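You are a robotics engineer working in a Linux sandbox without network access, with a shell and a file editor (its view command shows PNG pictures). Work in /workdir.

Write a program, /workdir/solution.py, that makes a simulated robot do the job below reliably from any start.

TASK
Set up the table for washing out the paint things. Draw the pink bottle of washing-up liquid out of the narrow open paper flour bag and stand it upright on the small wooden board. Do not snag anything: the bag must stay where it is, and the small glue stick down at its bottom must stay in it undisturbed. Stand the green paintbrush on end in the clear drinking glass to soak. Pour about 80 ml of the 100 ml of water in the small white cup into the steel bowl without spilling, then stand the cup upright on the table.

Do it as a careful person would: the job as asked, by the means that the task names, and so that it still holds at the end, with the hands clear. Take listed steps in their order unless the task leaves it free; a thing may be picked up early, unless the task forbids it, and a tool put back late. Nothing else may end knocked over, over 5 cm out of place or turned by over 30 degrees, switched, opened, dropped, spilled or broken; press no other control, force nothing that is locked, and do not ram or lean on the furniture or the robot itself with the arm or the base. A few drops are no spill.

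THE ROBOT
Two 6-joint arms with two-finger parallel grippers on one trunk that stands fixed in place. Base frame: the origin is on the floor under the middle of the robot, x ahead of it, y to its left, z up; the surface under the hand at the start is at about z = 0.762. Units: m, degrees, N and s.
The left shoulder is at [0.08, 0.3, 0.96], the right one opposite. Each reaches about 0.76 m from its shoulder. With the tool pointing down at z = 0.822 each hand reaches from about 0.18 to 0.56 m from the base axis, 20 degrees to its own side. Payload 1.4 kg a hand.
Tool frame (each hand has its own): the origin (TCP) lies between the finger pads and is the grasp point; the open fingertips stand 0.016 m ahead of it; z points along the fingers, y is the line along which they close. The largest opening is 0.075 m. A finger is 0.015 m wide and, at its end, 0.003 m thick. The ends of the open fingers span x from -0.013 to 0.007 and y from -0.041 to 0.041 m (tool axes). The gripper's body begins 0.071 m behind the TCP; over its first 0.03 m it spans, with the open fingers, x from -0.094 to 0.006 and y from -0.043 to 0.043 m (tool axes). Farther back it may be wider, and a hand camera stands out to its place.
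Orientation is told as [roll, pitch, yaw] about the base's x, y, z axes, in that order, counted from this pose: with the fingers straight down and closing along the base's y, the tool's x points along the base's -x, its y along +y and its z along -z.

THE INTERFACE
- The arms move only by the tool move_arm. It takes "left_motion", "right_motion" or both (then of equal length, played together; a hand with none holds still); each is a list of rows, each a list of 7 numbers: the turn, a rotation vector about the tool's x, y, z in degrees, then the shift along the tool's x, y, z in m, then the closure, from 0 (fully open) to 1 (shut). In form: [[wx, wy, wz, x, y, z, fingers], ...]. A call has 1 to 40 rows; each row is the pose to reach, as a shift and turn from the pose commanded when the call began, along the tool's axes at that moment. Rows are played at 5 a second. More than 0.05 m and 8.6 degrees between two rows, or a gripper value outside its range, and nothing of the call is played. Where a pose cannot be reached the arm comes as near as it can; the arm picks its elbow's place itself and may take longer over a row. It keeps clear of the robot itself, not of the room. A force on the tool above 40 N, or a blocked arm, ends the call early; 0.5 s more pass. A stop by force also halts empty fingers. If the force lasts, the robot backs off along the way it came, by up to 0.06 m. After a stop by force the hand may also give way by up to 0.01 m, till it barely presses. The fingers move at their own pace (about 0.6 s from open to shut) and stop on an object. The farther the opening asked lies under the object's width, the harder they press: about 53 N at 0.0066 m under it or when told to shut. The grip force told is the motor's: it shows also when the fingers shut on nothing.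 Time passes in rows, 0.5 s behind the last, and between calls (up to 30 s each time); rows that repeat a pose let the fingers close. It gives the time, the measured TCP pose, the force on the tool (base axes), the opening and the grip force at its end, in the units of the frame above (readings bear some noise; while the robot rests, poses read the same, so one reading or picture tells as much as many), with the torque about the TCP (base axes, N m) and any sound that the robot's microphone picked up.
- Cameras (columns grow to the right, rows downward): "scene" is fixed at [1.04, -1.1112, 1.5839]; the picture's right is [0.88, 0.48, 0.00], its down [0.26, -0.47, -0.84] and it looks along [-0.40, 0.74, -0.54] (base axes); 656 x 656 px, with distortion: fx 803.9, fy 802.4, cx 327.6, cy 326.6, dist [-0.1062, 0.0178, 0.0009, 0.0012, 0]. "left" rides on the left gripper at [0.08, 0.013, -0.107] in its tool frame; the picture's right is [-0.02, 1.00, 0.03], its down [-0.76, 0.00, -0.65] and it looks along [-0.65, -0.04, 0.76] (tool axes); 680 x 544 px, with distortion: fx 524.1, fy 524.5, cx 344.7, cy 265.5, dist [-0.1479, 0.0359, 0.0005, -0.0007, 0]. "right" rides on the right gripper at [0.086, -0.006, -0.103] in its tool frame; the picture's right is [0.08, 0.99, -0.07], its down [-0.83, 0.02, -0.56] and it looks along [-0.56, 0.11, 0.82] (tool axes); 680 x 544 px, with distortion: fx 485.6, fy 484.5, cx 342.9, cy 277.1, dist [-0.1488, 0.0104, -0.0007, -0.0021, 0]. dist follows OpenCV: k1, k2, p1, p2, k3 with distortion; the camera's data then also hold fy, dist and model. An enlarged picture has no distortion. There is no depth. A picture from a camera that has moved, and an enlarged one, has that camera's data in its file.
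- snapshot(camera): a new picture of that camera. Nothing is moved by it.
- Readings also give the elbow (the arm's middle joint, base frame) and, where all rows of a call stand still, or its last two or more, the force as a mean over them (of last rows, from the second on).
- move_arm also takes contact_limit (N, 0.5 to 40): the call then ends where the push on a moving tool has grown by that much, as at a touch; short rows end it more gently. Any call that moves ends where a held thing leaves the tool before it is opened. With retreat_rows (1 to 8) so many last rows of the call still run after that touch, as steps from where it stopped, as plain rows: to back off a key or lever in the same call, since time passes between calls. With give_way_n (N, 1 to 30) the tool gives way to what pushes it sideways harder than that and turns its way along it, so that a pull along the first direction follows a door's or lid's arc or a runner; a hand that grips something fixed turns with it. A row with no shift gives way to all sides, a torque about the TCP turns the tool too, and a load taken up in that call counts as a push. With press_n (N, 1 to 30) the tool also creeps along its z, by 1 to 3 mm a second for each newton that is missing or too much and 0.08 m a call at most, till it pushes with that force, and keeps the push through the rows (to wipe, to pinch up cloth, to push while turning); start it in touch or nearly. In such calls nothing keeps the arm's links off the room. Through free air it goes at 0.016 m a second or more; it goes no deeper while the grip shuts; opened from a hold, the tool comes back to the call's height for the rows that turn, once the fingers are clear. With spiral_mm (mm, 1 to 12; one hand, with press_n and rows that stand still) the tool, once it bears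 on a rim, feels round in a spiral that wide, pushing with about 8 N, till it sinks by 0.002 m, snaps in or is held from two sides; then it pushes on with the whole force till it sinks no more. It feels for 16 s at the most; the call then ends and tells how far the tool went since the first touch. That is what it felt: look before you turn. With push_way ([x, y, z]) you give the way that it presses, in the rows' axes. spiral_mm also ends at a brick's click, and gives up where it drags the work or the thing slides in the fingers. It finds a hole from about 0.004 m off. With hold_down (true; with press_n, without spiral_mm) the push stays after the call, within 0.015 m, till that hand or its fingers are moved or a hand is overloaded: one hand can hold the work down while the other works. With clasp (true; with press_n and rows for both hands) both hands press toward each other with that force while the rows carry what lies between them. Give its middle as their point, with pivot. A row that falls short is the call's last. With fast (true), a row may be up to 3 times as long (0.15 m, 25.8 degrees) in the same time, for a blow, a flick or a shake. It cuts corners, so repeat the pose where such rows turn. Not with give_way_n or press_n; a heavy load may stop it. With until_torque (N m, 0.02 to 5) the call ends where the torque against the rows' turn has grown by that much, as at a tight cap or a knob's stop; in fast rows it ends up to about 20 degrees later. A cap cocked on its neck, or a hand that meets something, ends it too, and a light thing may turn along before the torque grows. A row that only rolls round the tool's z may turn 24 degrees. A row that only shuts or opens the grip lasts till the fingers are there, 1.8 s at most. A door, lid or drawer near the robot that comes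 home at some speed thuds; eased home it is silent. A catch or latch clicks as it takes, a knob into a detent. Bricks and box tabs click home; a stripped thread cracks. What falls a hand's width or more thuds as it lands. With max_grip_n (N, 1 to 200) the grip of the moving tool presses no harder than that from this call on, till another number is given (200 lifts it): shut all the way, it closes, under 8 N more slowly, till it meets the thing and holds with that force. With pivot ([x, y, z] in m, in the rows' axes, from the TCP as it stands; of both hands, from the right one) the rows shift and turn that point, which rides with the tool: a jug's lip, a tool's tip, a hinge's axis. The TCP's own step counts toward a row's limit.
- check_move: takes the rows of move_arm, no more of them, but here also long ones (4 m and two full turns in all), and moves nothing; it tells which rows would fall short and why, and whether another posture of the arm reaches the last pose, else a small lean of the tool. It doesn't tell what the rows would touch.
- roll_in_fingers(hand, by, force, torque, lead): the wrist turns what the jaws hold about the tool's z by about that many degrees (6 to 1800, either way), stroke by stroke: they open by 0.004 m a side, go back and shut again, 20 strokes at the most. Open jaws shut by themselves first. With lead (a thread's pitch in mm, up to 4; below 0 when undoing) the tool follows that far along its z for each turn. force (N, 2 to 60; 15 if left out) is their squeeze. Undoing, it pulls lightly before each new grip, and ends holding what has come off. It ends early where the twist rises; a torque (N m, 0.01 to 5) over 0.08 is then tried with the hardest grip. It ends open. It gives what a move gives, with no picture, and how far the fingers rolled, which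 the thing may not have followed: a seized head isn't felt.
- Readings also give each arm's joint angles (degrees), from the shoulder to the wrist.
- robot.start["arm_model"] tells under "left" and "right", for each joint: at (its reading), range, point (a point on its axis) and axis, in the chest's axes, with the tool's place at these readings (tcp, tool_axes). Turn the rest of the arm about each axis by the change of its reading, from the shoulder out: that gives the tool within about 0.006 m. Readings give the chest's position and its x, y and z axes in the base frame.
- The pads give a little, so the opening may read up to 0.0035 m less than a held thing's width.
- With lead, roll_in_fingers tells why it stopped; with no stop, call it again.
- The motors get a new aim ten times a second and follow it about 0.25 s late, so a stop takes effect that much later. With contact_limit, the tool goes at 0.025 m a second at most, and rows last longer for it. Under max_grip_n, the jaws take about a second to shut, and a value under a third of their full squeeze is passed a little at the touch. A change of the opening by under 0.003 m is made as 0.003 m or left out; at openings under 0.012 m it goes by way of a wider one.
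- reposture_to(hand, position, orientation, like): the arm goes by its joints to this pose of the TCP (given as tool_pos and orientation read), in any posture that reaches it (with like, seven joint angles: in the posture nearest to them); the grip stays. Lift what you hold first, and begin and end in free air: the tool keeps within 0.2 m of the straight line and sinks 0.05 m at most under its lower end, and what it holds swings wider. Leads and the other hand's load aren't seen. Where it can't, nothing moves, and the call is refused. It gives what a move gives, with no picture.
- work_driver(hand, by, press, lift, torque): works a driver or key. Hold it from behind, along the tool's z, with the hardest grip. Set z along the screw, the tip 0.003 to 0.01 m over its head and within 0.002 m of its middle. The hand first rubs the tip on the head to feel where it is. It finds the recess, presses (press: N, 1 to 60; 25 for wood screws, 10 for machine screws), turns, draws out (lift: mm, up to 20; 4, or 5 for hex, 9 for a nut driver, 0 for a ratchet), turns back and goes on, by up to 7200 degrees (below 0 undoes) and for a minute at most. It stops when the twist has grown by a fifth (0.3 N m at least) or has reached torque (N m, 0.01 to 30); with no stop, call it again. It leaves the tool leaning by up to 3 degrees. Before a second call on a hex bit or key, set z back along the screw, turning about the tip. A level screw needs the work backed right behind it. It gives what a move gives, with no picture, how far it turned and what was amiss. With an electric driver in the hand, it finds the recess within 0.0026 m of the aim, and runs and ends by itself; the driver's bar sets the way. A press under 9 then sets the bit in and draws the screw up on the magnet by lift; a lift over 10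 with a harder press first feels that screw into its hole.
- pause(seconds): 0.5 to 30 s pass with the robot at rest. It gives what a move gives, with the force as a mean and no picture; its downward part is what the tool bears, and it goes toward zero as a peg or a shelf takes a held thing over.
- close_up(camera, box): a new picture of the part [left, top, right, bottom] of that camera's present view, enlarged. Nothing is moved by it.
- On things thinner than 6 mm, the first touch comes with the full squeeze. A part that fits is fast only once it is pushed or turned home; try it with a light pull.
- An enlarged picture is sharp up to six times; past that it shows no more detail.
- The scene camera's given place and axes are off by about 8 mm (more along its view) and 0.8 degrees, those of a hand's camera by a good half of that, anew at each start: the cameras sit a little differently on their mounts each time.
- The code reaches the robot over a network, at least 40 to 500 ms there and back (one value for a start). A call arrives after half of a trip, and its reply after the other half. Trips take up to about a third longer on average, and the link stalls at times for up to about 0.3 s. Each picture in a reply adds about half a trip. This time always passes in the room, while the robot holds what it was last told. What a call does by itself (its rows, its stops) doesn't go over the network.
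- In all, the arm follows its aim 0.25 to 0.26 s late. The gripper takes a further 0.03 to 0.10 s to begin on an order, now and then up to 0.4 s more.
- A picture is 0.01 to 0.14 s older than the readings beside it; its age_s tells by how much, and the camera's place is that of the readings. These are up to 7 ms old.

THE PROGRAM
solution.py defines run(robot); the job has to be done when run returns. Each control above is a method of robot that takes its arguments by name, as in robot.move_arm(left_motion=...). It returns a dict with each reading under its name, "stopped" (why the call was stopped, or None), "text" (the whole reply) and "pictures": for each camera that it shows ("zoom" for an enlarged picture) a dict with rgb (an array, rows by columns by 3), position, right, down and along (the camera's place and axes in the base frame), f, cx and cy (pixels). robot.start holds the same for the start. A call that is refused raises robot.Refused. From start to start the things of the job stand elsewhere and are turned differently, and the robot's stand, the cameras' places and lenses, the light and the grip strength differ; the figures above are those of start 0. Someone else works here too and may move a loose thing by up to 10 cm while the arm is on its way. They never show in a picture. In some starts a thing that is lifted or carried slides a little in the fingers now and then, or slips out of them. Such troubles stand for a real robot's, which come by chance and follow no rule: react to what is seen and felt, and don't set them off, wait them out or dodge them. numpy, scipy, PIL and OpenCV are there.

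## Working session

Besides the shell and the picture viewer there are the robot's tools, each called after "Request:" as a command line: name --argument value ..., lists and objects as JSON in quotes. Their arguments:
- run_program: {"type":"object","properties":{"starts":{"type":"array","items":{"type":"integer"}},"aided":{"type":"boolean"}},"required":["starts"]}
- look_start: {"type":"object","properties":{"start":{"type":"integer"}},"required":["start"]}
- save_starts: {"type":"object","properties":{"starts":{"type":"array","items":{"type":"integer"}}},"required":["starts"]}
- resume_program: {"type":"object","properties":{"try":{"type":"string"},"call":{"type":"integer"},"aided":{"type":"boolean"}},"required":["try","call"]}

Start 0 reads:
time: 0.0
left_tool_pos: [0.3981, 0.2995, 0.8851]
left_orientation: [0.3, -0.3, -0.6]
left_force: [0.2, -1.4, -0.3]
left_moment: [0.0, -0.01, 0.0]
left_finger_gap: 0.0751
left_finger_force: 0.0
left_joint angles: [0.3, 26.7, 0.0, 93.2, 59.8, 90.3, -0.3]
left_elbow: [0.1991, 0.2993, 1.1961]
right_tool_pos: [0.3981, -0.2987, 0.8846]
right_orientation: [0.3, -0.3, 0.3]
right_force: [0.0, -0.5, 0.1]
right_moment: [0.01, -0.02, 0.02]
right_finger_gap: 0.0751
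right_finger_force: 0.1
right_joint angles: [0.1, 26.7, 0.0, 93.3, 59.6, 89.7, -0.2]
right_elbow: [0.1988, -0.3001, 1.196]
chest position: [0.0003, -0.0001, 0.96]
chest axes: [[1.0, 0.0, 0.0], [0.0, 1.0, 0.0], [0.0, 0.0, 1.0]]
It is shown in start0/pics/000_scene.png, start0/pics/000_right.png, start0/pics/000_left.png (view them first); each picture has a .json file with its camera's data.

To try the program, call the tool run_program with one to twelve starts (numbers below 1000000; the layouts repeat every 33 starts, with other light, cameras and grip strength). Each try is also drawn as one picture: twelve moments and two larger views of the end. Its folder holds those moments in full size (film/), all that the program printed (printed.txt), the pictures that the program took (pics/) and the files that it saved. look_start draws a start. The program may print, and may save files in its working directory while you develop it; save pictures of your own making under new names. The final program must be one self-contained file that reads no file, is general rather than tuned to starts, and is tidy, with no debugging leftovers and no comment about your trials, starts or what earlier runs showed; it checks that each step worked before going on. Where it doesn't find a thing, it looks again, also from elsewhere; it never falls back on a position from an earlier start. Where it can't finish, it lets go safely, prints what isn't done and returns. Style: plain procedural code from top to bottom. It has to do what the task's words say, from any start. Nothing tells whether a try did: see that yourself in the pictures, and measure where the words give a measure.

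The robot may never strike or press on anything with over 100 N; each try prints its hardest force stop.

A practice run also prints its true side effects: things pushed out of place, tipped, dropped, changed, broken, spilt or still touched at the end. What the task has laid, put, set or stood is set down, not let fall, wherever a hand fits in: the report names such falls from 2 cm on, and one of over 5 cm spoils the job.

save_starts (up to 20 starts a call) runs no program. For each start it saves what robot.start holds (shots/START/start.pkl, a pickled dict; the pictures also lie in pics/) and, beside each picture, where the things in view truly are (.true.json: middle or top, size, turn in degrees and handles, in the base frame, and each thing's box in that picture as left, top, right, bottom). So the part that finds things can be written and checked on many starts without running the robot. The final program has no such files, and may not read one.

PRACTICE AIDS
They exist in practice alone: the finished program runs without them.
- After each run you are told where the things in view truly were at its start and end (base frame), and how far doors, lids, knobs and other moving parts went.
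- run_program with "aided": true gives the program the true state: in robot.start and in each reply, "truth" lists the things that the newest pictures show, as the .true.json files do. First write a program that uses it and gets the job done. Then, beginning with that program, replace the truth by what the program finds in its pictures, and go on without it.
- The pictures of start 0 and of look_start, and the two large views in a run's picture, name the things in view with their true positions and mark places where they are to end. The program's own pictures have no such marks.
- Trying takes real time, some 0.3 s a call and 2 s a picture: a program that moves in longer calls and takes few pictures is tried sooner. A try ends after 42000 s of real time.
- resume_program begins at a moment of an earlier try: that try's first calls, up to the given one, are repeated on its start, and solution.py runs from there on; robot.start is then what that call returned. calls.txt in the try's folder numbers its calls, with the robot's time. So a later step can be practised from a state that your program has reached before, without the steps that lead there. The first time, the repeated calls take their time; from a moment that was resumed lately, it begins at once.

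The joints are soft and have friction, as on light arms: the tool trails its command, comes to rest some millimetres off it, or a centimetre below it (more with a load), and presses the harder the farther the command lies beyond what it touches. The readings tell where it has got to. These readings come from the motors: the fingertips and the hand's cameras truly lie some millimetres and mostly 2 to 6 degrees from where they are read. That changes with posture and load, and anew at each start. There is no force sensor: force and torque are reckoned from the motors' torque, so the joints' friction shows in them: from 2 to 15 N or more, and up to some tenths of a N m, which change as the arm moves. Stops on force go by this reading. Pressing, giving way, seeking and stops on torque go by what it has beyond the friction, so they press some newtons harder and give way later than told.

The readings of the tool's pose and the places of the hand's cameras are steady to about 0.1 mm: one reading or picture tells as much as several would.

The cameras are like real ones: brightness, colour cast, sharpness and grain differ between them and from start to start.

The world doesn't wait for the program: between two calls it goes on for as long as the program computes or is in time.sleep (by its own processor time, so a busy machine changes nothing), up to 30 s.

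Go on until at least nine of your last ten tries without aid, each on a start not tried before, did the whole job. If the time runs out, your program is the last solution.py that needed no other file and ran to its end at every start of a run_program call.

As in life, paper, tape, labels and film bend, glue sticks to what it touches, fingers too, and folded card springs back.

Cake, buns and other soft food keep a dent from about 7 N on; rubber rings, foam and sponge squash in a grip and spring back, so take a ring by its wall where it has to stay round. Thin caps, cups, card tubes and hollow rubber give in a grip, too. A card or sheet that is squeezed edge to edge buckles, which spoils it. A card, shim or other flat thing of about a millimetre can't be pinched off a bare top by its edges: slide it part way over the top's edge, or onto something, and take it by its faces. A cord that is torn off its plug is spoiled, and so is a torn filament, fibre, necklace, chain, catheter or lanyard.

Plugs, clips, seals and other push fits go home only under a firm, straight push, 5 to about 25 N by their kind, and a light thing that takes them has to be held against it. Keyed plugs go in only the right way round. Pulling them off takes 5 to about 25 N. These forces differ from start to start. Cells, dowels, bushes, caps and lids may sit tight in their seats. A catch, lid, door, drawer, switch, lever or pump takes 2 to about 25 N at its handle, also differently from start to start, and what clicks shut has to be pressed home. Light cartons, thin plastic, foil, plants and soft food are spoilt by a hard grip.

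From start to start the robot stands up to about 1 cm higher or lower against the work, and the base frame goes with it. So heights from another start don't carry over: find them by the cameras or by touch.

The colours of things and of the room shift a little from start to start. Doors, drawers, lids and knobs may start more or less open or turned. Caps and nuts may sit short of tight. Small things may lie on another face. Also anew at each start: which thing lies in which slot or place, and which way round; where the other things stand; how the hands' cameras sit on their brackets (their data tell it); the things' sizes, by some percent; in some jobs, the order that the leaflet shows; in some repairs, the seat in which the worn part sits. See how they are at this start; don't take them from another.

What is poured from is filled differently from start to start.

```bash
cd /workdir; ls -laR . | head -50; cat start0/pics/*.json; nproc; free -g; python3 -c "import cv2, scipy, numpy; print(cv2.__version__, scipy.__version__, numpy.__version__)"; pip list 2>/dev/null
```

```text
.:
total 16
drwxr-xr-x  4 agent agent 4096 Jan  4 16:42 .
drwxr-xr-x 22 root  root  4096 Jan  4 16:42 ..
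drwxr-xr-x  2 agent agent 4096 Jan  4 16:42 pics
drwxr-xr-x  3 agent agent 4096 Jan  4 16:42 start0

./pics:
total 8
drwxr-xr-x 2 agent agent 4096 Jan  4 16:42 .
drwxr-xr-x 4 agent agent 4096 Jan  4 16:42 ..

./start0:
total 12
drwxr-xr-x 3 agent agent 4096 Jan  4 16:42 .
drwxr-xr-x 4 agent agent 4096 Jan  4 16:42 ..
drwxr-xr-x 2 agent agent 4096 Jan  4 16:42 pics

./start0/pics:
total 1520
drwxr-xr-x 2 agent agent   4096 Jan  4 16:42 .
drwxr-xr-x 3 agent agent   4096 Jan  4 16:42 ..
-rw-r--r-- 1 agent agent    277 Jan  1  1970 000_left.json
-rw-r--r-- 1 agent agent 473106 Jan  1  1970 000_left.png
-rw-r--r-- 1 agent agent    278 Jan  1  1970 000_right.json
-rw-r--r-- 1 agent agent 493324 Jan  1  1970 000_right.png
-rw-r--r-- 1 agent agent    274 Jan  1  1970 000_scene.json
-rw-r--r-- 1 agent agent 565036 Jan  1  1970 000_scene.png
{"position": [0.318, 0.3122, 0.991], "right": [0.0346, 0.9991, -0.0251], "down": [0.7575, -0.0099, 0.6528], "along": [0.6519, -0.0415, -0.7571], "f": 524.1, "cx": 344.7, "cy": 265.5, "fy": 524.5, "dist": [-0.1479, 0.0359, 0.0005, -0.0007, 0], "model": "radial", "age_s": 0.023}{"position": [0.3107, -0.3061, 0.9878], "right": [-0.0838, 0.9932, 0.0812], "down": [0.8226, 0.023, 0.5681], "along": [0.5623, 0.1144, -0.8189], "f": 485.6, "cx": 342.9, "cy": 277.1, "fy": 484.5, "dist": [-0.1488, 0.0104, -0.0007, -0.0021, 0], "model": "radial", "age_s": 0.046}{"position": [1.04, -1.1112, 1.5839], "right": [0.8797, 0.4755, 0.0], "down": [0.2566, -0.4748, -0.8418], "along": [-0.4003, 0.7406, -0.5397], "f": 803.9, "cx": 327.6, "cy": 326.6, "fy": 802.4, "dist": [-0.1062, 0.0178, 0.0009, 0.0012, 0], "model": "radial", "age_s": 0.094}2
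               total        used        free      shared  buff/cache   available
Mem:               3           0           3           0           0           3
Swap:              0           0           0
4.12.0 1.16.1 2.3.5
```

View /workdir/start0/pics/000_scene.png

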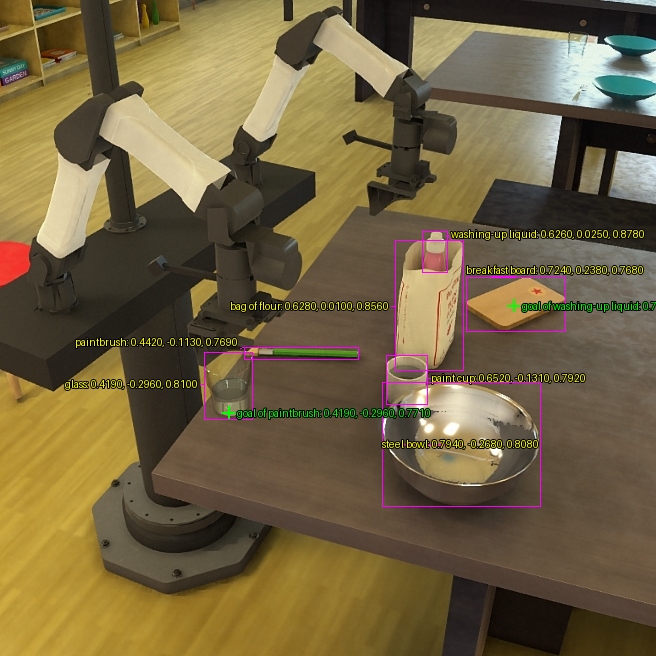

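View /workdir/start0/pics/000_right.png

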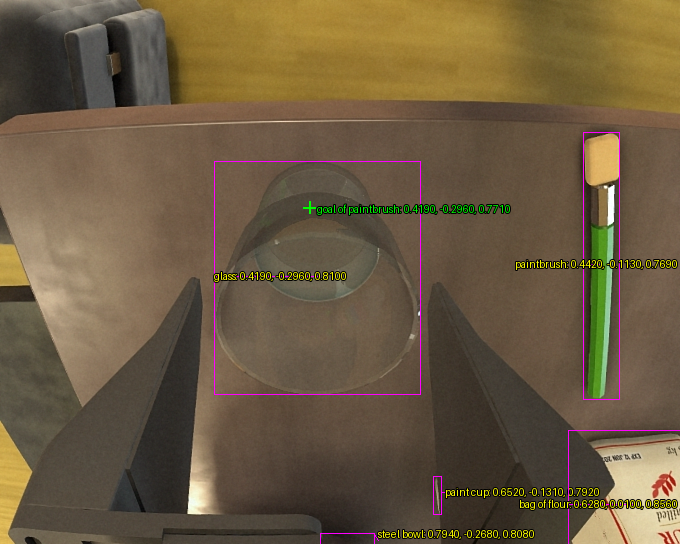

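View /workdir/start0/pics/000_left.png

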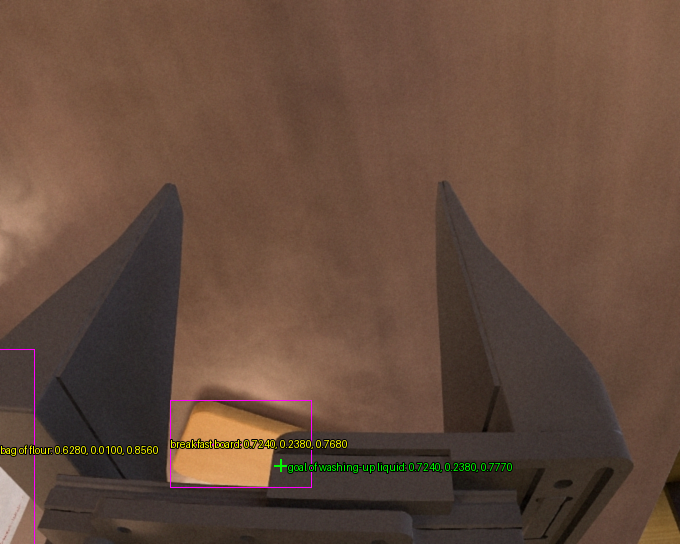

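Request:
save_starts --starts '[0,1,2,3,4,5,6,7,8,9,10,11,12,13,14,15,16,17,18,19]'

```text
shots/0: start.pkl, pics/000_scene.true.json, pics/000_right.true.json, pics/000_left.true.json
shots/1: start.pkl, pics/000_scene.true.json, pics/000_right.true.json, pics/000_left.true.json
shots/2: start.pkl, pics/000_scene.true.json, pics/000_right.true.json, pics/000_left.true.json
shots/3: start.pkl, pics/000_scene.true.json, pics/000_right.true.json, pics/000_left.true.json
shots/4: start.pkl, pics/000_scene.true.json, pics/000_right.true.json, pics/000_left.true.json
shots/5: start.pkl, pics/000_scene.true.json, pics/000_right.true.json, pics/000_left.true.json
shots/6: start.pkl, pics/000_scene.true.json, pics/000_right.true.json, pics/000_left.true.json
shots/7: start.pkl, pics/000_scene.true.json, pics/000_right.true.json, pics/000_left.true.json
shots/8: start.pkl, pics/000_scene.true.json, pics/000_right.true.json, pics/000_left.true.json
shots/9: start.pkl, pics/000_scene.true.json, pics/000_right.true.json, pics/000_left.true.json
shots/10: start.pkl, pics/000_scene.true.json, pics/000_right.true.json, pics/000_left.true.json
shots/11: start.pkl, pics/000_scene.true.json, pics/000_right.true.json, pics/000_left.true.json
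shots/12: start.pkl, pics/000_scene.true.json, pics/000_right.true.json, pics/000_left.true.json
shots/13: start.pkl, pics/000_scene.true.json, pics/000_right.true.json, pics/000_left.true.json
shots/14: start.pkl, pics/000_scene.true.json, pics/000_right.true.json, pics/000_left.true.json
shots/15: start.pkl, pics/000_scene.true.json, pics/000_right.true.json, pics/000_left.true.json
shots/16: start.pkl, pics/000_scene.true.json, pics/000_right.true.json, pics/000_left.true.json
shots/17: start.pkl, pics/000_scene.true.json, pics/000_right.true.json, pics/000_left.true.json
shots/18: start.pkl, pics/000_scene.true.json, pics/000_right.true.json, pics/000_left.true.json
shots/19: start.pkl, pics/000_scene.true.json, pics/000_right.true.json, pics/000_left.true.json
```

```bash
cd /workdir; ls -R shots | head -30; ls pics | head; cat shots/0/pics/*true.json
```

```text
shots:
0
1
10
11
12
13
14
15
16
17
18
19
2
3
4
5
6
7
8
9

shots/0:
pics
start.pkl

shots/0/pics:
000_left.json
000_left.png
000_left.true.json
{"time_s": 0.0, "things": [{"name": "washing-up liquid", "centre": [0.626, 0.025, 0.878], "size": [0.078, 0.05, 0.225], "yaw": -85.0, "tilt": 0, "foot_top_z": [0.765, 0.99]}, {"name": "breakfast board", "centre": [0.724, 0.238, 0.768], "size": [0.11, 0.18, 0.012], "yaw": -26.0, "tilt": 0, "foot_top_z": [0.762, 0.774], "box": [170, 400, 311, 487]}, {"name": "paintbrush", "centre": [0.442, -0.113, 0.769], "size": [0.202, 0.018, 0.013], "yaw": -154.0, "tilt": 0, "foot_top_z": [0.762, 0.775]}, {"name": "glass", "top": [0.419, -0.296, 0.771], "size": [0.04, 0.04], "yaw": 50.0}, {"name": "paint cup", "centre": [0.652, -0.131, 0.792], "size": [0.068, 0.068, 0.06], "yaw": -92.0, "tilt": 0, "foot_top_z": [0.762, 0.822]}, {"name": "steel bowl", "centre": [0.794, -0.268, 0.808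], "size": [0.22, 0.22, 0.092], "yaw": -100.0, "tilt": 0, "foot_top_z": [0.762, 0.854]}, {"name": "glass", "centre": [0.419, -0.296, 0.81], "size": [0.077, 0.073, 0.096], "yaw": 50.0, "tilt": 0, "foot_top_z": [0.762, 0.858]}, {"name": "bag of flour", "centre": [0.628, 0.01, 0.856], "size": [0.121, 0.081, 0.188], "yaw": -85.0, "tilt": 0, "foot_top_z": [0.762, 0.95], "box": [-15, 349, 34, 548]}]}{"time_s": 0.0, "things": [{"name": "washing-up liquid", "centre": [0.626, 0.025, 0.878], "size": [0.078, 0.05, 0.225], "yaw": -85.0, "tilt": 0, "foot_top_z": [0.765, 0.99]}, {"name": "breakfast board", "centre": [0.724, 0.238, 0.768], "size": [0.11, 0.18, 0.012], "yaw": -26.0, "tilt": 0, "foot_top_z": [0.762, 0.774]}, {"name": "paintbrush", "centre": [0.442, -0.113, 0.769], "size": [0.202, 0.018, 0.013], "yaw": -154.0, "tilt": 0, "foot_top_z": [0.762, 0.775], "box": [583, 132, 619, 399]}, {"name": "glass", "top": [0.419, -0.296, 0.771], "size": [0.04, 0.04], "yaw": 50.0}, {"name": "paint cup", "centre": [0.652, -0.131, 0.792], "size": [0.068, 0.068, 0.06], "yaw": -92.0, "tilt": 0, "foot_top_z": [0.762, 0.822], "box": [433, 476, 441, 514]}, {"name": "steel bowl", "centre": [0.794, -0.268, 0.808], "size": [0.22, 0.22, 0.092], "yaw": -100.0, "tilt": 0, "foot_top_z": [0.762, 0.854], "box": [320, 533, 374, 563]}, {"name": "glass", "centre": [0.419, -0.296, 0.81], "size": [0.077, 0.073, 0.096], "yaw": 50.0, "tilt": 0, "foot_top_z": [0.762, 0.858], "box": [214, 161, 420, 394]}, {"name": "bag of flour", "centre": [0.628, 0.01, 0.856], "size": [0.121, 0.081, 0.188], "yaw": -85.0, "tilt": 0, "foot_top_z": [0.762, 0.95], "box": [568, 430, 703, 571]}]}{"time_s": 0.0, "things": [{"name": "washing-up liquid", "centre": [0.626, 0.025, 0.878], "size": [0.078, 0.05, 0.225], "yaw": -85.0, "tilt": 0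, "foot_top_z": [0.765, 0.99], "box": [422, 231, 447, 272]}, {"name": "breakfast board", "centre": [0.724, 0.238, 0.768], "size": [0.11, 0.18, 0.012], "yaw": -26.0, "tilt": 0, "foot_top_z": [0.762, 0.774], "box": [466, 277, 565, 331]}, {"name": "paintbrush", "centre": [0.442, -0.113, 0.769], "size": [0.202, 0.018, 0.013], "yaw": -154.0, "tilt": 0, "foot_top_z": [0.762, 0.775], "box": [244, 347, 358, 359]}, {"name": "glass", "top": [0.419, -0.296, 0.771], "size": [0.04, 0.04], "yaw": 50.0}, {"name": "paint cup", "centre": [0.652, -0.131, 0.792], "size": [0.068, 0.068, 0.06], "yaw": -92.0, "tilt": 0, "foot_top_z": [0.762, 0.822], "box": [386, 355, 427, 404]}, {"name": "steel bowl", "centre": [0.794, -0.268, 0.808], "size": [0.22, 0.22, 0.092], "yaw": -100.0, "tilt": 0, "foot_top_z": [0.762, 0.854], "box": [382, 382, 540, 506]}, {"name": "glass", "centre": [0.419, -0.296, 0.81], "size": [0.077, 0.073, 0.096], "yaw": 50.0, "tilt": 0, "foot_top_z": [0.762, 0.858], "box": [204, 352, 252, 419]}, {"name": "bag of flour", "centre": [0.628, 0.01, 0.856], "size": [0.121, 0.081, 0.188], "yaw": -85.0, "tilt": 0, "foot_top_z": [0.762, 0.95], "box": [395, 240, 463, 370]}]}
```

```bash
cd /workdir; cat > tab.py <<'E'
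import json,sys,glob
names=["washing-up liquid","bag of flour","breakfast board","paintbrush","glass","paint cup","steel bowl"]
ss=sorted(int(p.split('/')[1]) for p in glob.glob('shots/*'))
for n in names:
    print(n)
    for s in ss:
        t=json.load(open(f'shots/{s}/pics/000_scene.true.json'))['things']
        for x in t:
            if x['name']==n and 'centre' in x: print(s,x['centre'],x['size'],x['yaw'],x['tilt'],x['foot_top_z'])
print({x['name'] for s in ss for x in json.load(open(f'shots/{s}/pics/000_scene.true.json'))['things']})
E
python3 tab.py; python3 -c "
import pickle
d=pickle.load(open('shots/0/start.pkl','rb'))
for k,v in d.items():
    if k=='pictures':
        for c,p in v.items(): print(c,{a:(b if a!='rgb' else b.shape) for a,b in p.items()})
    else: print(k,repr(v))
"
```

```text
washing-up liquid
0 [0.626, 0.025, 0.878] [0.078, 0.05, 0.225] -85.0 0 [0.765, 0.99]
1 [0.65, -0.477, 0.873] [0.078, 0.05, 0.225] -132.0 0 [0.761, 0.986]
2 [0.526, 0.145, 0.874] [0.078, 0.05, 0.225] -90.0 0 [0.762, 0.987]
3 [0.596, -0.433, 0.868] [0.078, 0.05, 0.225] -137.0 0 [0.756, 0.981]
4 [0.624, 0.035, 0.881] [0.078, 0.05, 0.225] -90.0 0 [0.769, 0.994]
5 [0.695, 0.078, 0.873] [0.078, 0.05, 0.225] -95.0 0 [0.761, 0.986]
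6 [0.547, 0.151, 0.871] [0.078, 0.05, 0.225] -87.0 0 [0.759, 0.984]
7 [0.604, 0.158, 0.873] [0.078, 0.05, 0.225] -83.0 0 [0.761, 0.986]
8 [0.588, -0.012, 0.881] [0.078, 0.05, 0.225] -88.0 0 [0.768, 0.993]
9 [0.618, 0.275, 0.872] [0.078, 0.05, 0.225] -87.0 0 [0.76, 0.985]
10 [0.616, 0.069, 0.87] [0.078, 0.05, 0.225] -96.0 0 [0.757, 0.982]
11 [0.608, 0.222, 0.875] [0.078, 0.05, 0.225] -93.0 0 [0.762, 0.987]
12 [0.502, -0.284, 0.88] [0.078, 0.05, 0.225] -133.0 0 [0.767, 0.992]
13 [0.577, 0.167, 0.882] [0.078, 0.05, 0.225] -44.0 0 [0.769, 0.994]
14 [0.513, 0.059, 0.868] [0.078, 0.05, 0.225] -93.0 0 [0.756, 0.981]
15 [0.576, -0.01, 0.877] [0.078, 0.05, 0.225] -93.0 0 [0.765, 0.99]
16 [0.639, 0.137, 0.876] [0.078, 0.05, 0.225] -89.0 0 [0.763, 0.988]
17 [0.647, 0.099, 0.869] [0.078, 0.05, 0.225] -93.0 0 [0.756, 0.981]
18 [0.766, 0.041, 0.884] [0.078, 0.05, 0.225] -139.0 0 [0.772, 0.997]
19 [0.587, -0.018, 0.877] [0.078, 0.05, 0.225] -89.0 0 [0.764, 0.989]
bag of flour
0 [0.628, 0.01, 0.856] [0.121, 0.081, 0.188] -85.0 0 [0.762, 0.95]
2 [0.526, 0.13, 0.853] [0.121, 0.081, 0.188] -90.0 0 [0.759, 0.947]
3 [0.585, -0.443, 0.847] [0.121, 0.081, 0.188] -137.0 0 [0.753, 0.941]
4 [0.624, 0.02, 0.86] [0.121, 0.081, 0.188] -90.0 0 [0.766, 0.954]
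5 [0.693, 0.063, 0.852] [0.121, 0.081, 0.188] -95.0 0 [0.758, 0.946]
6 [0.548, 0.136, 0.85] [0.121, 0.081, 0.188] -87.0 0 [0.756, 0.944]
7 [0.606, 0.143, 0.852] [0.121, 0.081, 0.188] -83.0 0 [0.758, 0.946]
8 [0.589, -0.027, 0.859] [0.121, 0.081, 0.188] -88.0 0 [0.765, 0.953]
9 [0.619, 0.26, 0.851] [0.121, 0.081, 0.188] -87.0 0 [0.757, 0.945]
10 [0.615, 0.054, 0.848] [0.121, 0.081, 0.188] -96.0 0 [0.754, 0.942]
11 [0.607, 0.207, 0.853] [0.121, 0.081, 0.188] -93.0 0 [0.759, 0.947]
12 [0.492, -0.295, 0.858] [0.121, 0.081, 0.188] -133.0 0 [0.764, 0.952]
13 [0.587, 0.157, 0.86] [0.121, 0.081, 0.188] -44.0 0 [0.766, 0.954]
14 [0.512, 0.044, 0.847] [0.121, 0.081, 0.188] -93.0 0 [0.753, 0.941]
15 [0.575, -0.025, 0.856] [0.121, 0.081, 0.188] -93.0 0 [0.762, 0.95]
16 [0.64, 0.122, 0.854] [0.121, 0.081, 0.188] -89.0 0 [0.76, 0.948]
17 [0.646, 0.084, 0.847] [0.121, 0.081, 0.188] -93.0 0 [0.753, 0.941]
18 [0.754, 0.031, 0.863] [0.121, 0.081, 0.188] -139.0 0 [0.769, 0.957]
19 [0.587, -0.033, 0.855] [0.121, 0.081, 0.188] -89.0 0 [0.761, 0.949]
breakfast board
0 [0.724, 0.238, 0.768] [0.11, 0.18, 0.012] -26.0 0 [0.762, 0.774]
1 [0.642, -0.22, 0.764] [0.11, 0.18, 0.012] 172.0 0 [0.758, 0.77]
2 [0.578, 0.301, 0.765] [0.11, 0.18, 0.012] 111.0 0 [0.759, 0.771]
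3 [0.62, -0.215, 0.759] [0.11, 0.18, 0.012] -156.0 0 [0.753, 0.765]
4 [0.667, 0.303, 0.772] [0.11, 0.18, 0.012] 26.0 0 [0.766, 0.778]
5 [0.77, 0.28, 0.764] [0.11, 0.18, 0.012] -96.0 0 [0.758, 0.77]
6 [0.577, 0.33, 0.762] [0.11, 0.18, 0.012] 15.0 0 [0.756, 0.768]
7 [0.59, 0.369, 0.764] [0.11, 0.18, 0.012] -72.0 0 [0.758, 0.77]
8 [0.511, 0.255, 0.771] [0.11, 0.18, 0.012] 154.0 0 [0.765, 0.777]
9 [0.615, 0.408, 0.763] [0.11, 0.18, 0.012] -80.0 0 [0.757, 0.769]
10 [0.461, 0.277, 0.76] [0.11, 0.18, 0.012] 117.0 0 [0.754, 0.766]
11 [0.486, 0.351, 0.765] [0.11, 0.18, 0.012] -10.0 0 [0.759, 0.771]
12 [0.514, 0.002, 0.77] [0.11, 0.18, 0.012] -135.0 0 [0.764, 0.776]
13 [0.452, 0.293, 0.772] [0.11, 0.18, 0.012] 140.0 0 [0.766, 0.778]
14 [0.461, 0.287, 0.759] [0.11, 0.18, 0.012] 77.0 0 [0.753, 0.765]
15 [0.539, 0.202, 0.768] [0.11, 0.18, 0.012] 86.0 0 [0.762, 0.774]
16 [0.602, 0.41, 0.766] [0.11, 0.18, 0.012] 98.0 0 [0.76, 0.772]
17 [0.656, 0.336, 0.759] [0.11, 0.18, 0.012] -165.0 0 [0.753, 0.765]
18 [0.785, 0.269, 0.775] [0.11, 0.18, 0.012] -77.0 0 [0.769, 0.781]
19 [0.43, 0.199, 0.767] [0.11, 0.18, 0.012] 8.0 0 [0.761, 0.773]
paintbrush
0 [0.442, -0.113, 0.769] [0.202, 0.018, 0.013] -154.0 0 [0.762, 0.775]
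1 [0.406, -0.374, 0.764] [0.202, 0.018, 0.013] -82.0 0 [0.758, 0.771]
2 [0.449, 0.008, 0.765] [0.202, 0.018, 0.013] 141.0 0 [0.759, 0.772]
3 [0.409, -0.376, 0.759] [0.202, 0.018, 0.013] 84.0 0 [0.753, 0.766]
4 [0.412, -0.149, 0.772] [0.202, 0.018, 0.013] -30.0 0 [0.766, 0.779]
5 [0.535, -0.094, 0.764] [0.202, 0.018, 0.013] 113.0 0 [0.758, 0.771]
6 [0.344, 0.04, 0.762] [0.202, 0.018, 0.013] 17.0 0 [0.756, 0.769]
7 [0.423, -0.068, 0.764] [0.202, 0.018, 0.013] -75.0 0 [0.758, 0.771]
8 [0.459, -0.119, 0.772] [0.202, 0.018, 0.013] -51.0 0 [0.765, 0.778]
9 [0.491, 0.113, 0.763] [0.202, 0.018, 0.013] 29.0 0 [0.757, 0.77]
10 [0.448, 0.05, 0.761] [0.202, 0.018, 0.013] -63.0 0 [0.754, 0.767]
11 [0.436, 0.14, 0.766] [0.202, 0.018, 0.013] -96.0 0 [0.759, 0.772]
12 [0.267, -0.297, 0.771] [0.202, 0.018, 0.013] 24.0 0 [0.764, 0.777]
13 [0.457, 0.035, 0.773] [0.202, 0.018, 0.013] 89.0 0 [0.766, 0.779]
14 [0.393, -0.042, 0.759] [0.202, 0.018, 0.013] 67.0 0 [0.753, 0.766]
15 [0.4, -0.054, 0.768] [0.202, 0.018, 0.013] -104.0 0 [0.762, 0.775]
16 [0.561, -0.045, 0.767] [0.202, 0.018, 0.013] 112.0 0 [0.76, 0.773]
17 [0.438, -0.076, 0.76] [0.202, 0.018, 0.013] -127.0 0 [0.753, 0.766]
18 [0.6, 0.13, 0.775] [0.202, 0.018, 0.013] -68.0 0 [0.769, 0.782]
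19 [0.523, -0.166, 0.768] [0.202, 0.018, 0.013] 178.0 0 [0.761, 0.774]
glass
0 [0.419, -0.296, 0.81] [0.077, 0.073, 0.096] 50.0 0 [0.762, 0.858]
1 [0.145, -0.771, 0.806] [0.077, 0.073, 0.096] -19.0 0 [0.758, 0.854]
2 [0.671, 0.029, 0.807] [0.077, 0.073, 0.096] 31.0 0 [0.759, 0.855]
3 [0.546, -0.568, 0.801] [0.077, 0.073, 0.096] -75.0 0 [0.753, 0.849]
4 [0.583, -0.106, 0.814] [0.077, 0.073, 0.096] 149.0 0 [0.766, 0.862]
5 [0.503, -0.233, 0.806] [0.077, 0.073, 0.096] -102.0 0 [0.758, 0.854]
6 [0.356, -0.333, 0.804] [0.077, 0.073, 0.096] -38.0 0 [0.756, 0.852]
8 [0.624, -0.153, 0.813] [0.077, 0.073, 0.096] -61.0 0 [0.765, 0.861]
9 [0.396, -0.262, 0.805] [0.077, 0.073, 0.096] 29.0 0 [0.757, 0.853]
10 [0.673, -0.102, 0.802] [0.077, 0.073, 0.096] -89.0 0 [0.754, 0.85]
11 [0.601, 0.059, 0.807] [0.077, 0.073, 0.096] 21.0 0 [0.759, 0.856]
12 [0.1, -0.636, 0.812] [0.077, 0.073, 0.096] -59.0 0 [0.764, 0.86]
13 [0.762, 0.175, 0.814] [0.077, 0.073, 0.096] -70.0 0 [0.766, 0.862]
14 [0.524, -0.093, 0.801] [0.077, 0.073, 0.096] -169.0 0 [0.753, 0.849]
15 [0.645, -0.201, 0.81] [0.077, 0.073, 0.096] 94.0 0 [0.762, 0.858]
16 [0.48, -0.254, 0.808] [0.077, 0.073, 0.096] 42.0 0 [0.76, 0.857]
17 [0.475, -0.41, 0.801] [0.077, 0.073, 0.096] -17.0 0 [0.753, 0.85]
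18 [0.394, -0.062, 0.817] [0.077, 0.073, 0.096] 107.0 0 [0.769, 0.865]
19 [0.695, -0.097, 0.809] [0.077, 0.073, 0.096] 11.0 0 [0.761, 0.857]
paint cup
0 [0.652, -0.131, 0.792] [0.068, 0.068, 0.06] -92.0 0 [0.762, 0.822]
1 [0.581, -0.707, 0.788] [0.068, 0.068, 0.06] -37.0 0 [0.758, 0.818]
2 [0.403, -0.367, 0.789] [0.068, 0.068, 0.06] -49.0 0 [0.759, 0.819]
3 [0.13, -0.603, 0.783] [0.068, 0.068, 0.06] 152.0 0 [0.753, 0.813]
4 [0.4, -0.514, 0.796] [0.068, 0.068, 0.06] 147.0 0 [0.766, 0.826]
5 [0.815, -0.176, 0.788] [0.068, 0.068, 0.06] -142.0 0 [0.758, 0.818]
6 [0.687, -0.027, 0.786] [0.068, 0.068, 0.06] -80.0 0 [0.756, 0.816]
7 [0.51, -0.279, 0.788] [0.068, 0.068, 0.06] -87.0 0 [0.758, 0.818]
8 [0.415, -0.343, 0.795] [0.068, 0.068, 0.06] -97.0 0 [0.765, 0.825]
9 [0.654, 0.15, 0.787] [0.068, 0.068, 0.06] -105.0 0 [0.757, 0.817]
10 [0.435, -0.303, 0.784] [0.068, 0.068, 0.06] -141.0 0 [0.754, 0.814]
11 [0.336, -0.277, 0.789] [0.068, 0.068, 0.06] -96.0 0 [0.759, 0.819]
12 [0.51, -0.472, 0.794] [0.068, 0.068, 0.06] -154.0 0 [0.764, 0.824]
13 [0.789, -0.332, 0.796] [0.068, 0.068, 0.06] 44.0 0 [0.766, 0.826]
14 [0.335, -0.27, 0.783] [0.068, 0.068, 0.06] -133.0 0 [0.753, 0.813]
15 [0.419, -0.347, 0.792] [0.068, 0.068, 0.06] -143.0 0 [0.762, 0.822]
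16 [0.678, -0.087, 0.79] [0.068, 0.068, 0.06] -8.0 0 [0.76, 0.82]
17 [0.763, -0.006, 0.783] [0.068, 0.068, 0.06] 94.0 0 [0.753, 0.813]
18 [0.702, -0.176, 0.799] [0.068, 0.068, 0.06] -18.0 0 [0.769, 0.829]
19 [0.356, -0.379, 0.791] [0.068, 0.068, 0.06] -54.0 0 [0.761, 0.821]
steel bowl
0 [0.794, -0.268, 0.808] [0.22, 0.22, 0.092] -100.0 0 [0.762, 0.854]
1 [0.348, -0.827, 0.804] [0.22, 0.22, 0.092] -26.0 0 [0.758, 0.85]
2 [0.645, -0.173, 0.805] [0.22, 0.22, 0.092] -105.0 0 [0.759, 0.851]
3 [0.312, -0.786, 0.799] [0.22, 0.22, 0.092] 126.0 0 [0.753, 0.845]
4 [0.508, -0.33, 0.812] [0.22, 0.22, 0.092] -5.0 0 [0.766, 0.858]
5 [0.685, -0.394, 0.804] [0.22, 0.22, 0.092] -8.0 0 [0.758, 0.85]
6 [0.661, -0.271, 0.802] [0.22, 0.22, 0.092] 29.0 0 [0.756, 0.848]
7 [0.721, -0.243, 0.804] [0.22, 0.22, 0.092] 57.0 0 [0.758, 0.85]
8 [0.638, -0.433, 0.811] [0.22, 0.22, 0.092] -154.0 0 [0.765, 0.857]
9 [0.746, -0.103, 0.803] [0.22, 0.22, 0.092] 37.0 0 [0.757, 0.849]
10 [0.653, -0.326, 0.8] [0.22, 0.22, 0.092] -26.0 0 [0.754, 0.846]
11 [0.697, -0.2, 0.805] [0.22, 0.22, 0.092] -148.0 0 [0.759, 0.851]
12 [0.284, -0.519, 0.81] [0.22, 0.22, 0.092] -134.0 0 [0.764, 0.856]
13 [0.701, -0.078, 0.812] [0.22, 0.22, 0.092] -49.0 0 [0.766, 0.858]
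14 [0.593, -0.335, 0.799] [0.22, 0.22, 0.092] 134.0 0 [0.753, 0.845]
15 [0.659, -0.421, 0.808] [0.22, 0.22, 0.092] 25.0 0 [0.762, 0.854]
16 [0.688, -0.307, 0.806] [0.22, 0.22, 0.092] 80.0 0 [0.76, 0.852]
17 [0.754, -0.243, 0.799] [0.22, 0.22, 0.092] -17.0 0 [0.753, 0.845]
18 [0.477, -0.267, 0.815] [0.22, 0.22, 0.092] 18.0 0 [0.769, 0.861]
19 [0.627, -0.448, 0.807] [0.22, 0.22, 0.092] 132.0 0 [0.761, 0.853]
{'paintbrush', 'paint cup', 'steel bowl', 'breakfast board', 'glass', 'washing-up liquid', 'bag of flour'}
stopped None
text 'time: 0.0\nleft_tool_pos: [0.3981, 0.2995, 0.8851]\nleft_orientation: [0.3, -0.3, -0.6]\nleft_force: [0.2, -1.4, -0.3]\nleft_moment: [0.0, -0.01, 0.0]\nleft_finger_gap: 0.0751\nleft_finger_force: 0.0\nleft_joint angles: [0.3, 26.7, 0.0, 93.2, 59.8, 90.3, -0.3]\nleft_elbow: [0.1991, 0.2993, 1.1961]\nright_tool_pos: [0.3981, -0.2987, 0.8846]\nright_orientation: [0.3, -0.3, 0.3]\nright_force: [0.0, -0.5, 0.1]\nright_moment: [0.01, -0.02, 0.02]\nright_finger_gap: 0.0751\nright_finger_force: 0.1\nright_joint angles: [0.1, 26.7, 0.0, 93.3, 59.6, 89.7, -0.2]\nright_elbow: [0.1988, -0.3001, 1.196]\nchest position: [0.0003, -0.0001, 0.96]\nchest axes: [[1.0, 0.0, 0.0], [0.0, 1.0, 0.0], [0.0, 0.0, 1.0]]'
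time 0.0
left_tool_pos [0.3981, 0.2995, 0.8851]
left_orientation [0.3, -0.3, -0.6]
left_force [0.2, -1.4, -0.3]
left_moment [0.0, -0.01, 0.0]
left_finger_gap 0.0751
left_finger_force 0.0
left_joint angles [0.3, 26.7, 0.0, 93.2, 59.8, 90.3, -0.3]
left_elbow [0.1991, 0.2993, 1.1961]
right_tool_pos [0.3981, -0.2987, 0.8846]
right_orientation [0.3, -0.3, 0.3]
right_force [0.0, -0.5, 0.1]
right_moment [0.01, -0.02, 0.02]
right_finger_gap 0.0751
right_finger_force 0.1
right_joint angles [0.1, 26.7, 0.0, 93.3, 59.6, 89.7, -0.2]
right_elbow [0.1988, -0.3001, 1.196]
chest position [0.0003, -0.0001, 0.96]
chest axes [[1.0, 0.0, 0.0], [0.0, 1.0, 0.0], [0.0, 0.0, 1.0]]
scene {'position': array([ 1.04  , -1.1112,  1.5839]), 'right': array([0.8797, 0.4755, 0.    ]), 'down': array([ 0.2566, -0.4748, -0.8418]), 'along': array([-0.4003,  0.7406, -0.5397]), 'f': 803.9, 'cx': 327.6, 'cy': 326.6, 'fy': 802.4, 'dist': array([-0.1062,  0.0178,  0.0009,  0.0012,  0.    ]), 'model': 'radial', 'age_s': 0.094, 'rgb': (656, 656, 3)}
right {'position': array([ 0.3107, -0.3061,  0.9878]), 'right': array([-0.0838,  0.9932,  0.0812]), 'down': array([0.8226, 0.023 , 0.5681]), 'along': array([ 0.5623,  0.1144, -0.8189]), 'f': 485.6, 'cx': 342.9, 'cy': 277.1, 'fy': 484.5, 'dist': array([-0.1488,  0.0104, -0.0007, -0.0021,  0.    ]), 'model': 'radial', 'age_s': 0.046, 'rgb': (544, 680, 3)}
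left {'position': array([0.318 , 0.3122, 0.991 ]), 'right': array([ 0.0346,  0.9991, -0.0251]), 'down': array([ 0.7575, -0.0099,  0.6528]), 'along': array([ 0.6519, -0.0415, -0.7571]), 'f': 524.1, 'cx': 344.7, 'cy': 265.5, 'fy': 524.5, 'dist': array([-0.1479,  0.0359,  0.0005, -0.0007,  0.    ]), 'model': 'radial', 'age_s': 0.023, 'rgb': (544, 680, 3)}
arm_model {'left': {'at': [0.29, 26.7, 0.0, 93.23, 59.77, 90.34, -0.29], 'range': [[-148.0, 173.0], [-88.0, 118.0], [0.0, 0.0], [2.0, 175.0], [-88.0, 88.0], [2.0, 178.0], [-118.0, 118.0]], 'point': [[0.06, 0.3, -0.0409], [0.08, 0.2999, 0.0], [0.08, 0.2999, 0.0], [0.1986, 0.2993, 0.2359], [0.4409, 0.2981, 0.1656], [0.4808, 0.2979, 0.0919], [0.4415, 0.2983, 0.0564]], 'axis': [[0.0, 0.0, -1.0], [0.005, 1.0, 0.0], [0.0, 0.0, 0.0], [0.005, 1.0, 0.0], [0.005, 1.0, 0.0], [1.0, -0.005, 0.0053], [-0.0054, -0.0059, 1.0]], 'slides': [False, False, False, False, False, False, False], 'tcp': [0.3982, 0.2995, -0.0749], 'tool_axes': [[-0.9999, 0.0101, -0.0053], [0.0101, 0.9999, 0.0059], [0.0054, 0.0059, -1.0]]}, 'right': {'at': [0.08, 26.7, 0.0, 93.33, 59.64, 89.67, -0.19], 'range': [[-148.0, 173.0], [-88.0, 118.0], [0.0, 0.0], [2.0, 175.0], [-88.0, 88.0], [2.0, 178.0], [-118.0, 118.0]], 'point': [[0.06, -0.3, -0.0409], [0.08, -0.2999, 0.0], [0.08, -0.2999, 0.0], [0.1986, -0.2998, 0.2359], [0.4408, -0.2994, 0.1652], [0.4807, -0.2994, 0.0914], [0.4414, -0.2993, 0.0559]], 'axis': [[0.0, 0.0, 1.0], [-0.0014, 1.0, 0.0], [0.0, 0.0, 0.0], [-0.0014, 1.0, 0.0], [-0.0014, 1.0, 0.0], [-1.0, -0.0014, -0.0058], [0.0058, 0.0058, -1.0]], 'slides': [False, False, False, False, False, False, False], 'tcp': [0.3982, -0.2987, -0.0753], 'tool_axes': [[-1.0, -0.0048, -0.0059], [-0.0048, 1.0, 0.0058], [0.0058, 0.0058, -1.0]]}}
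```

```bash
cd /workdir; mkdir -p v; python3 -c "
from PIL import Image
for k in range(2):
    W=Image.new('RGB',(656*3,656*2))
    for i in range(6):
        W.paste(Image.open(f'shots/{k*6+i+1}/pics/000_scene.png'),(656*(i%3),656*(i//3)))
    W.save(f'v/m{k}.jpg',quality=90)
"
```

```text
(no output)
```

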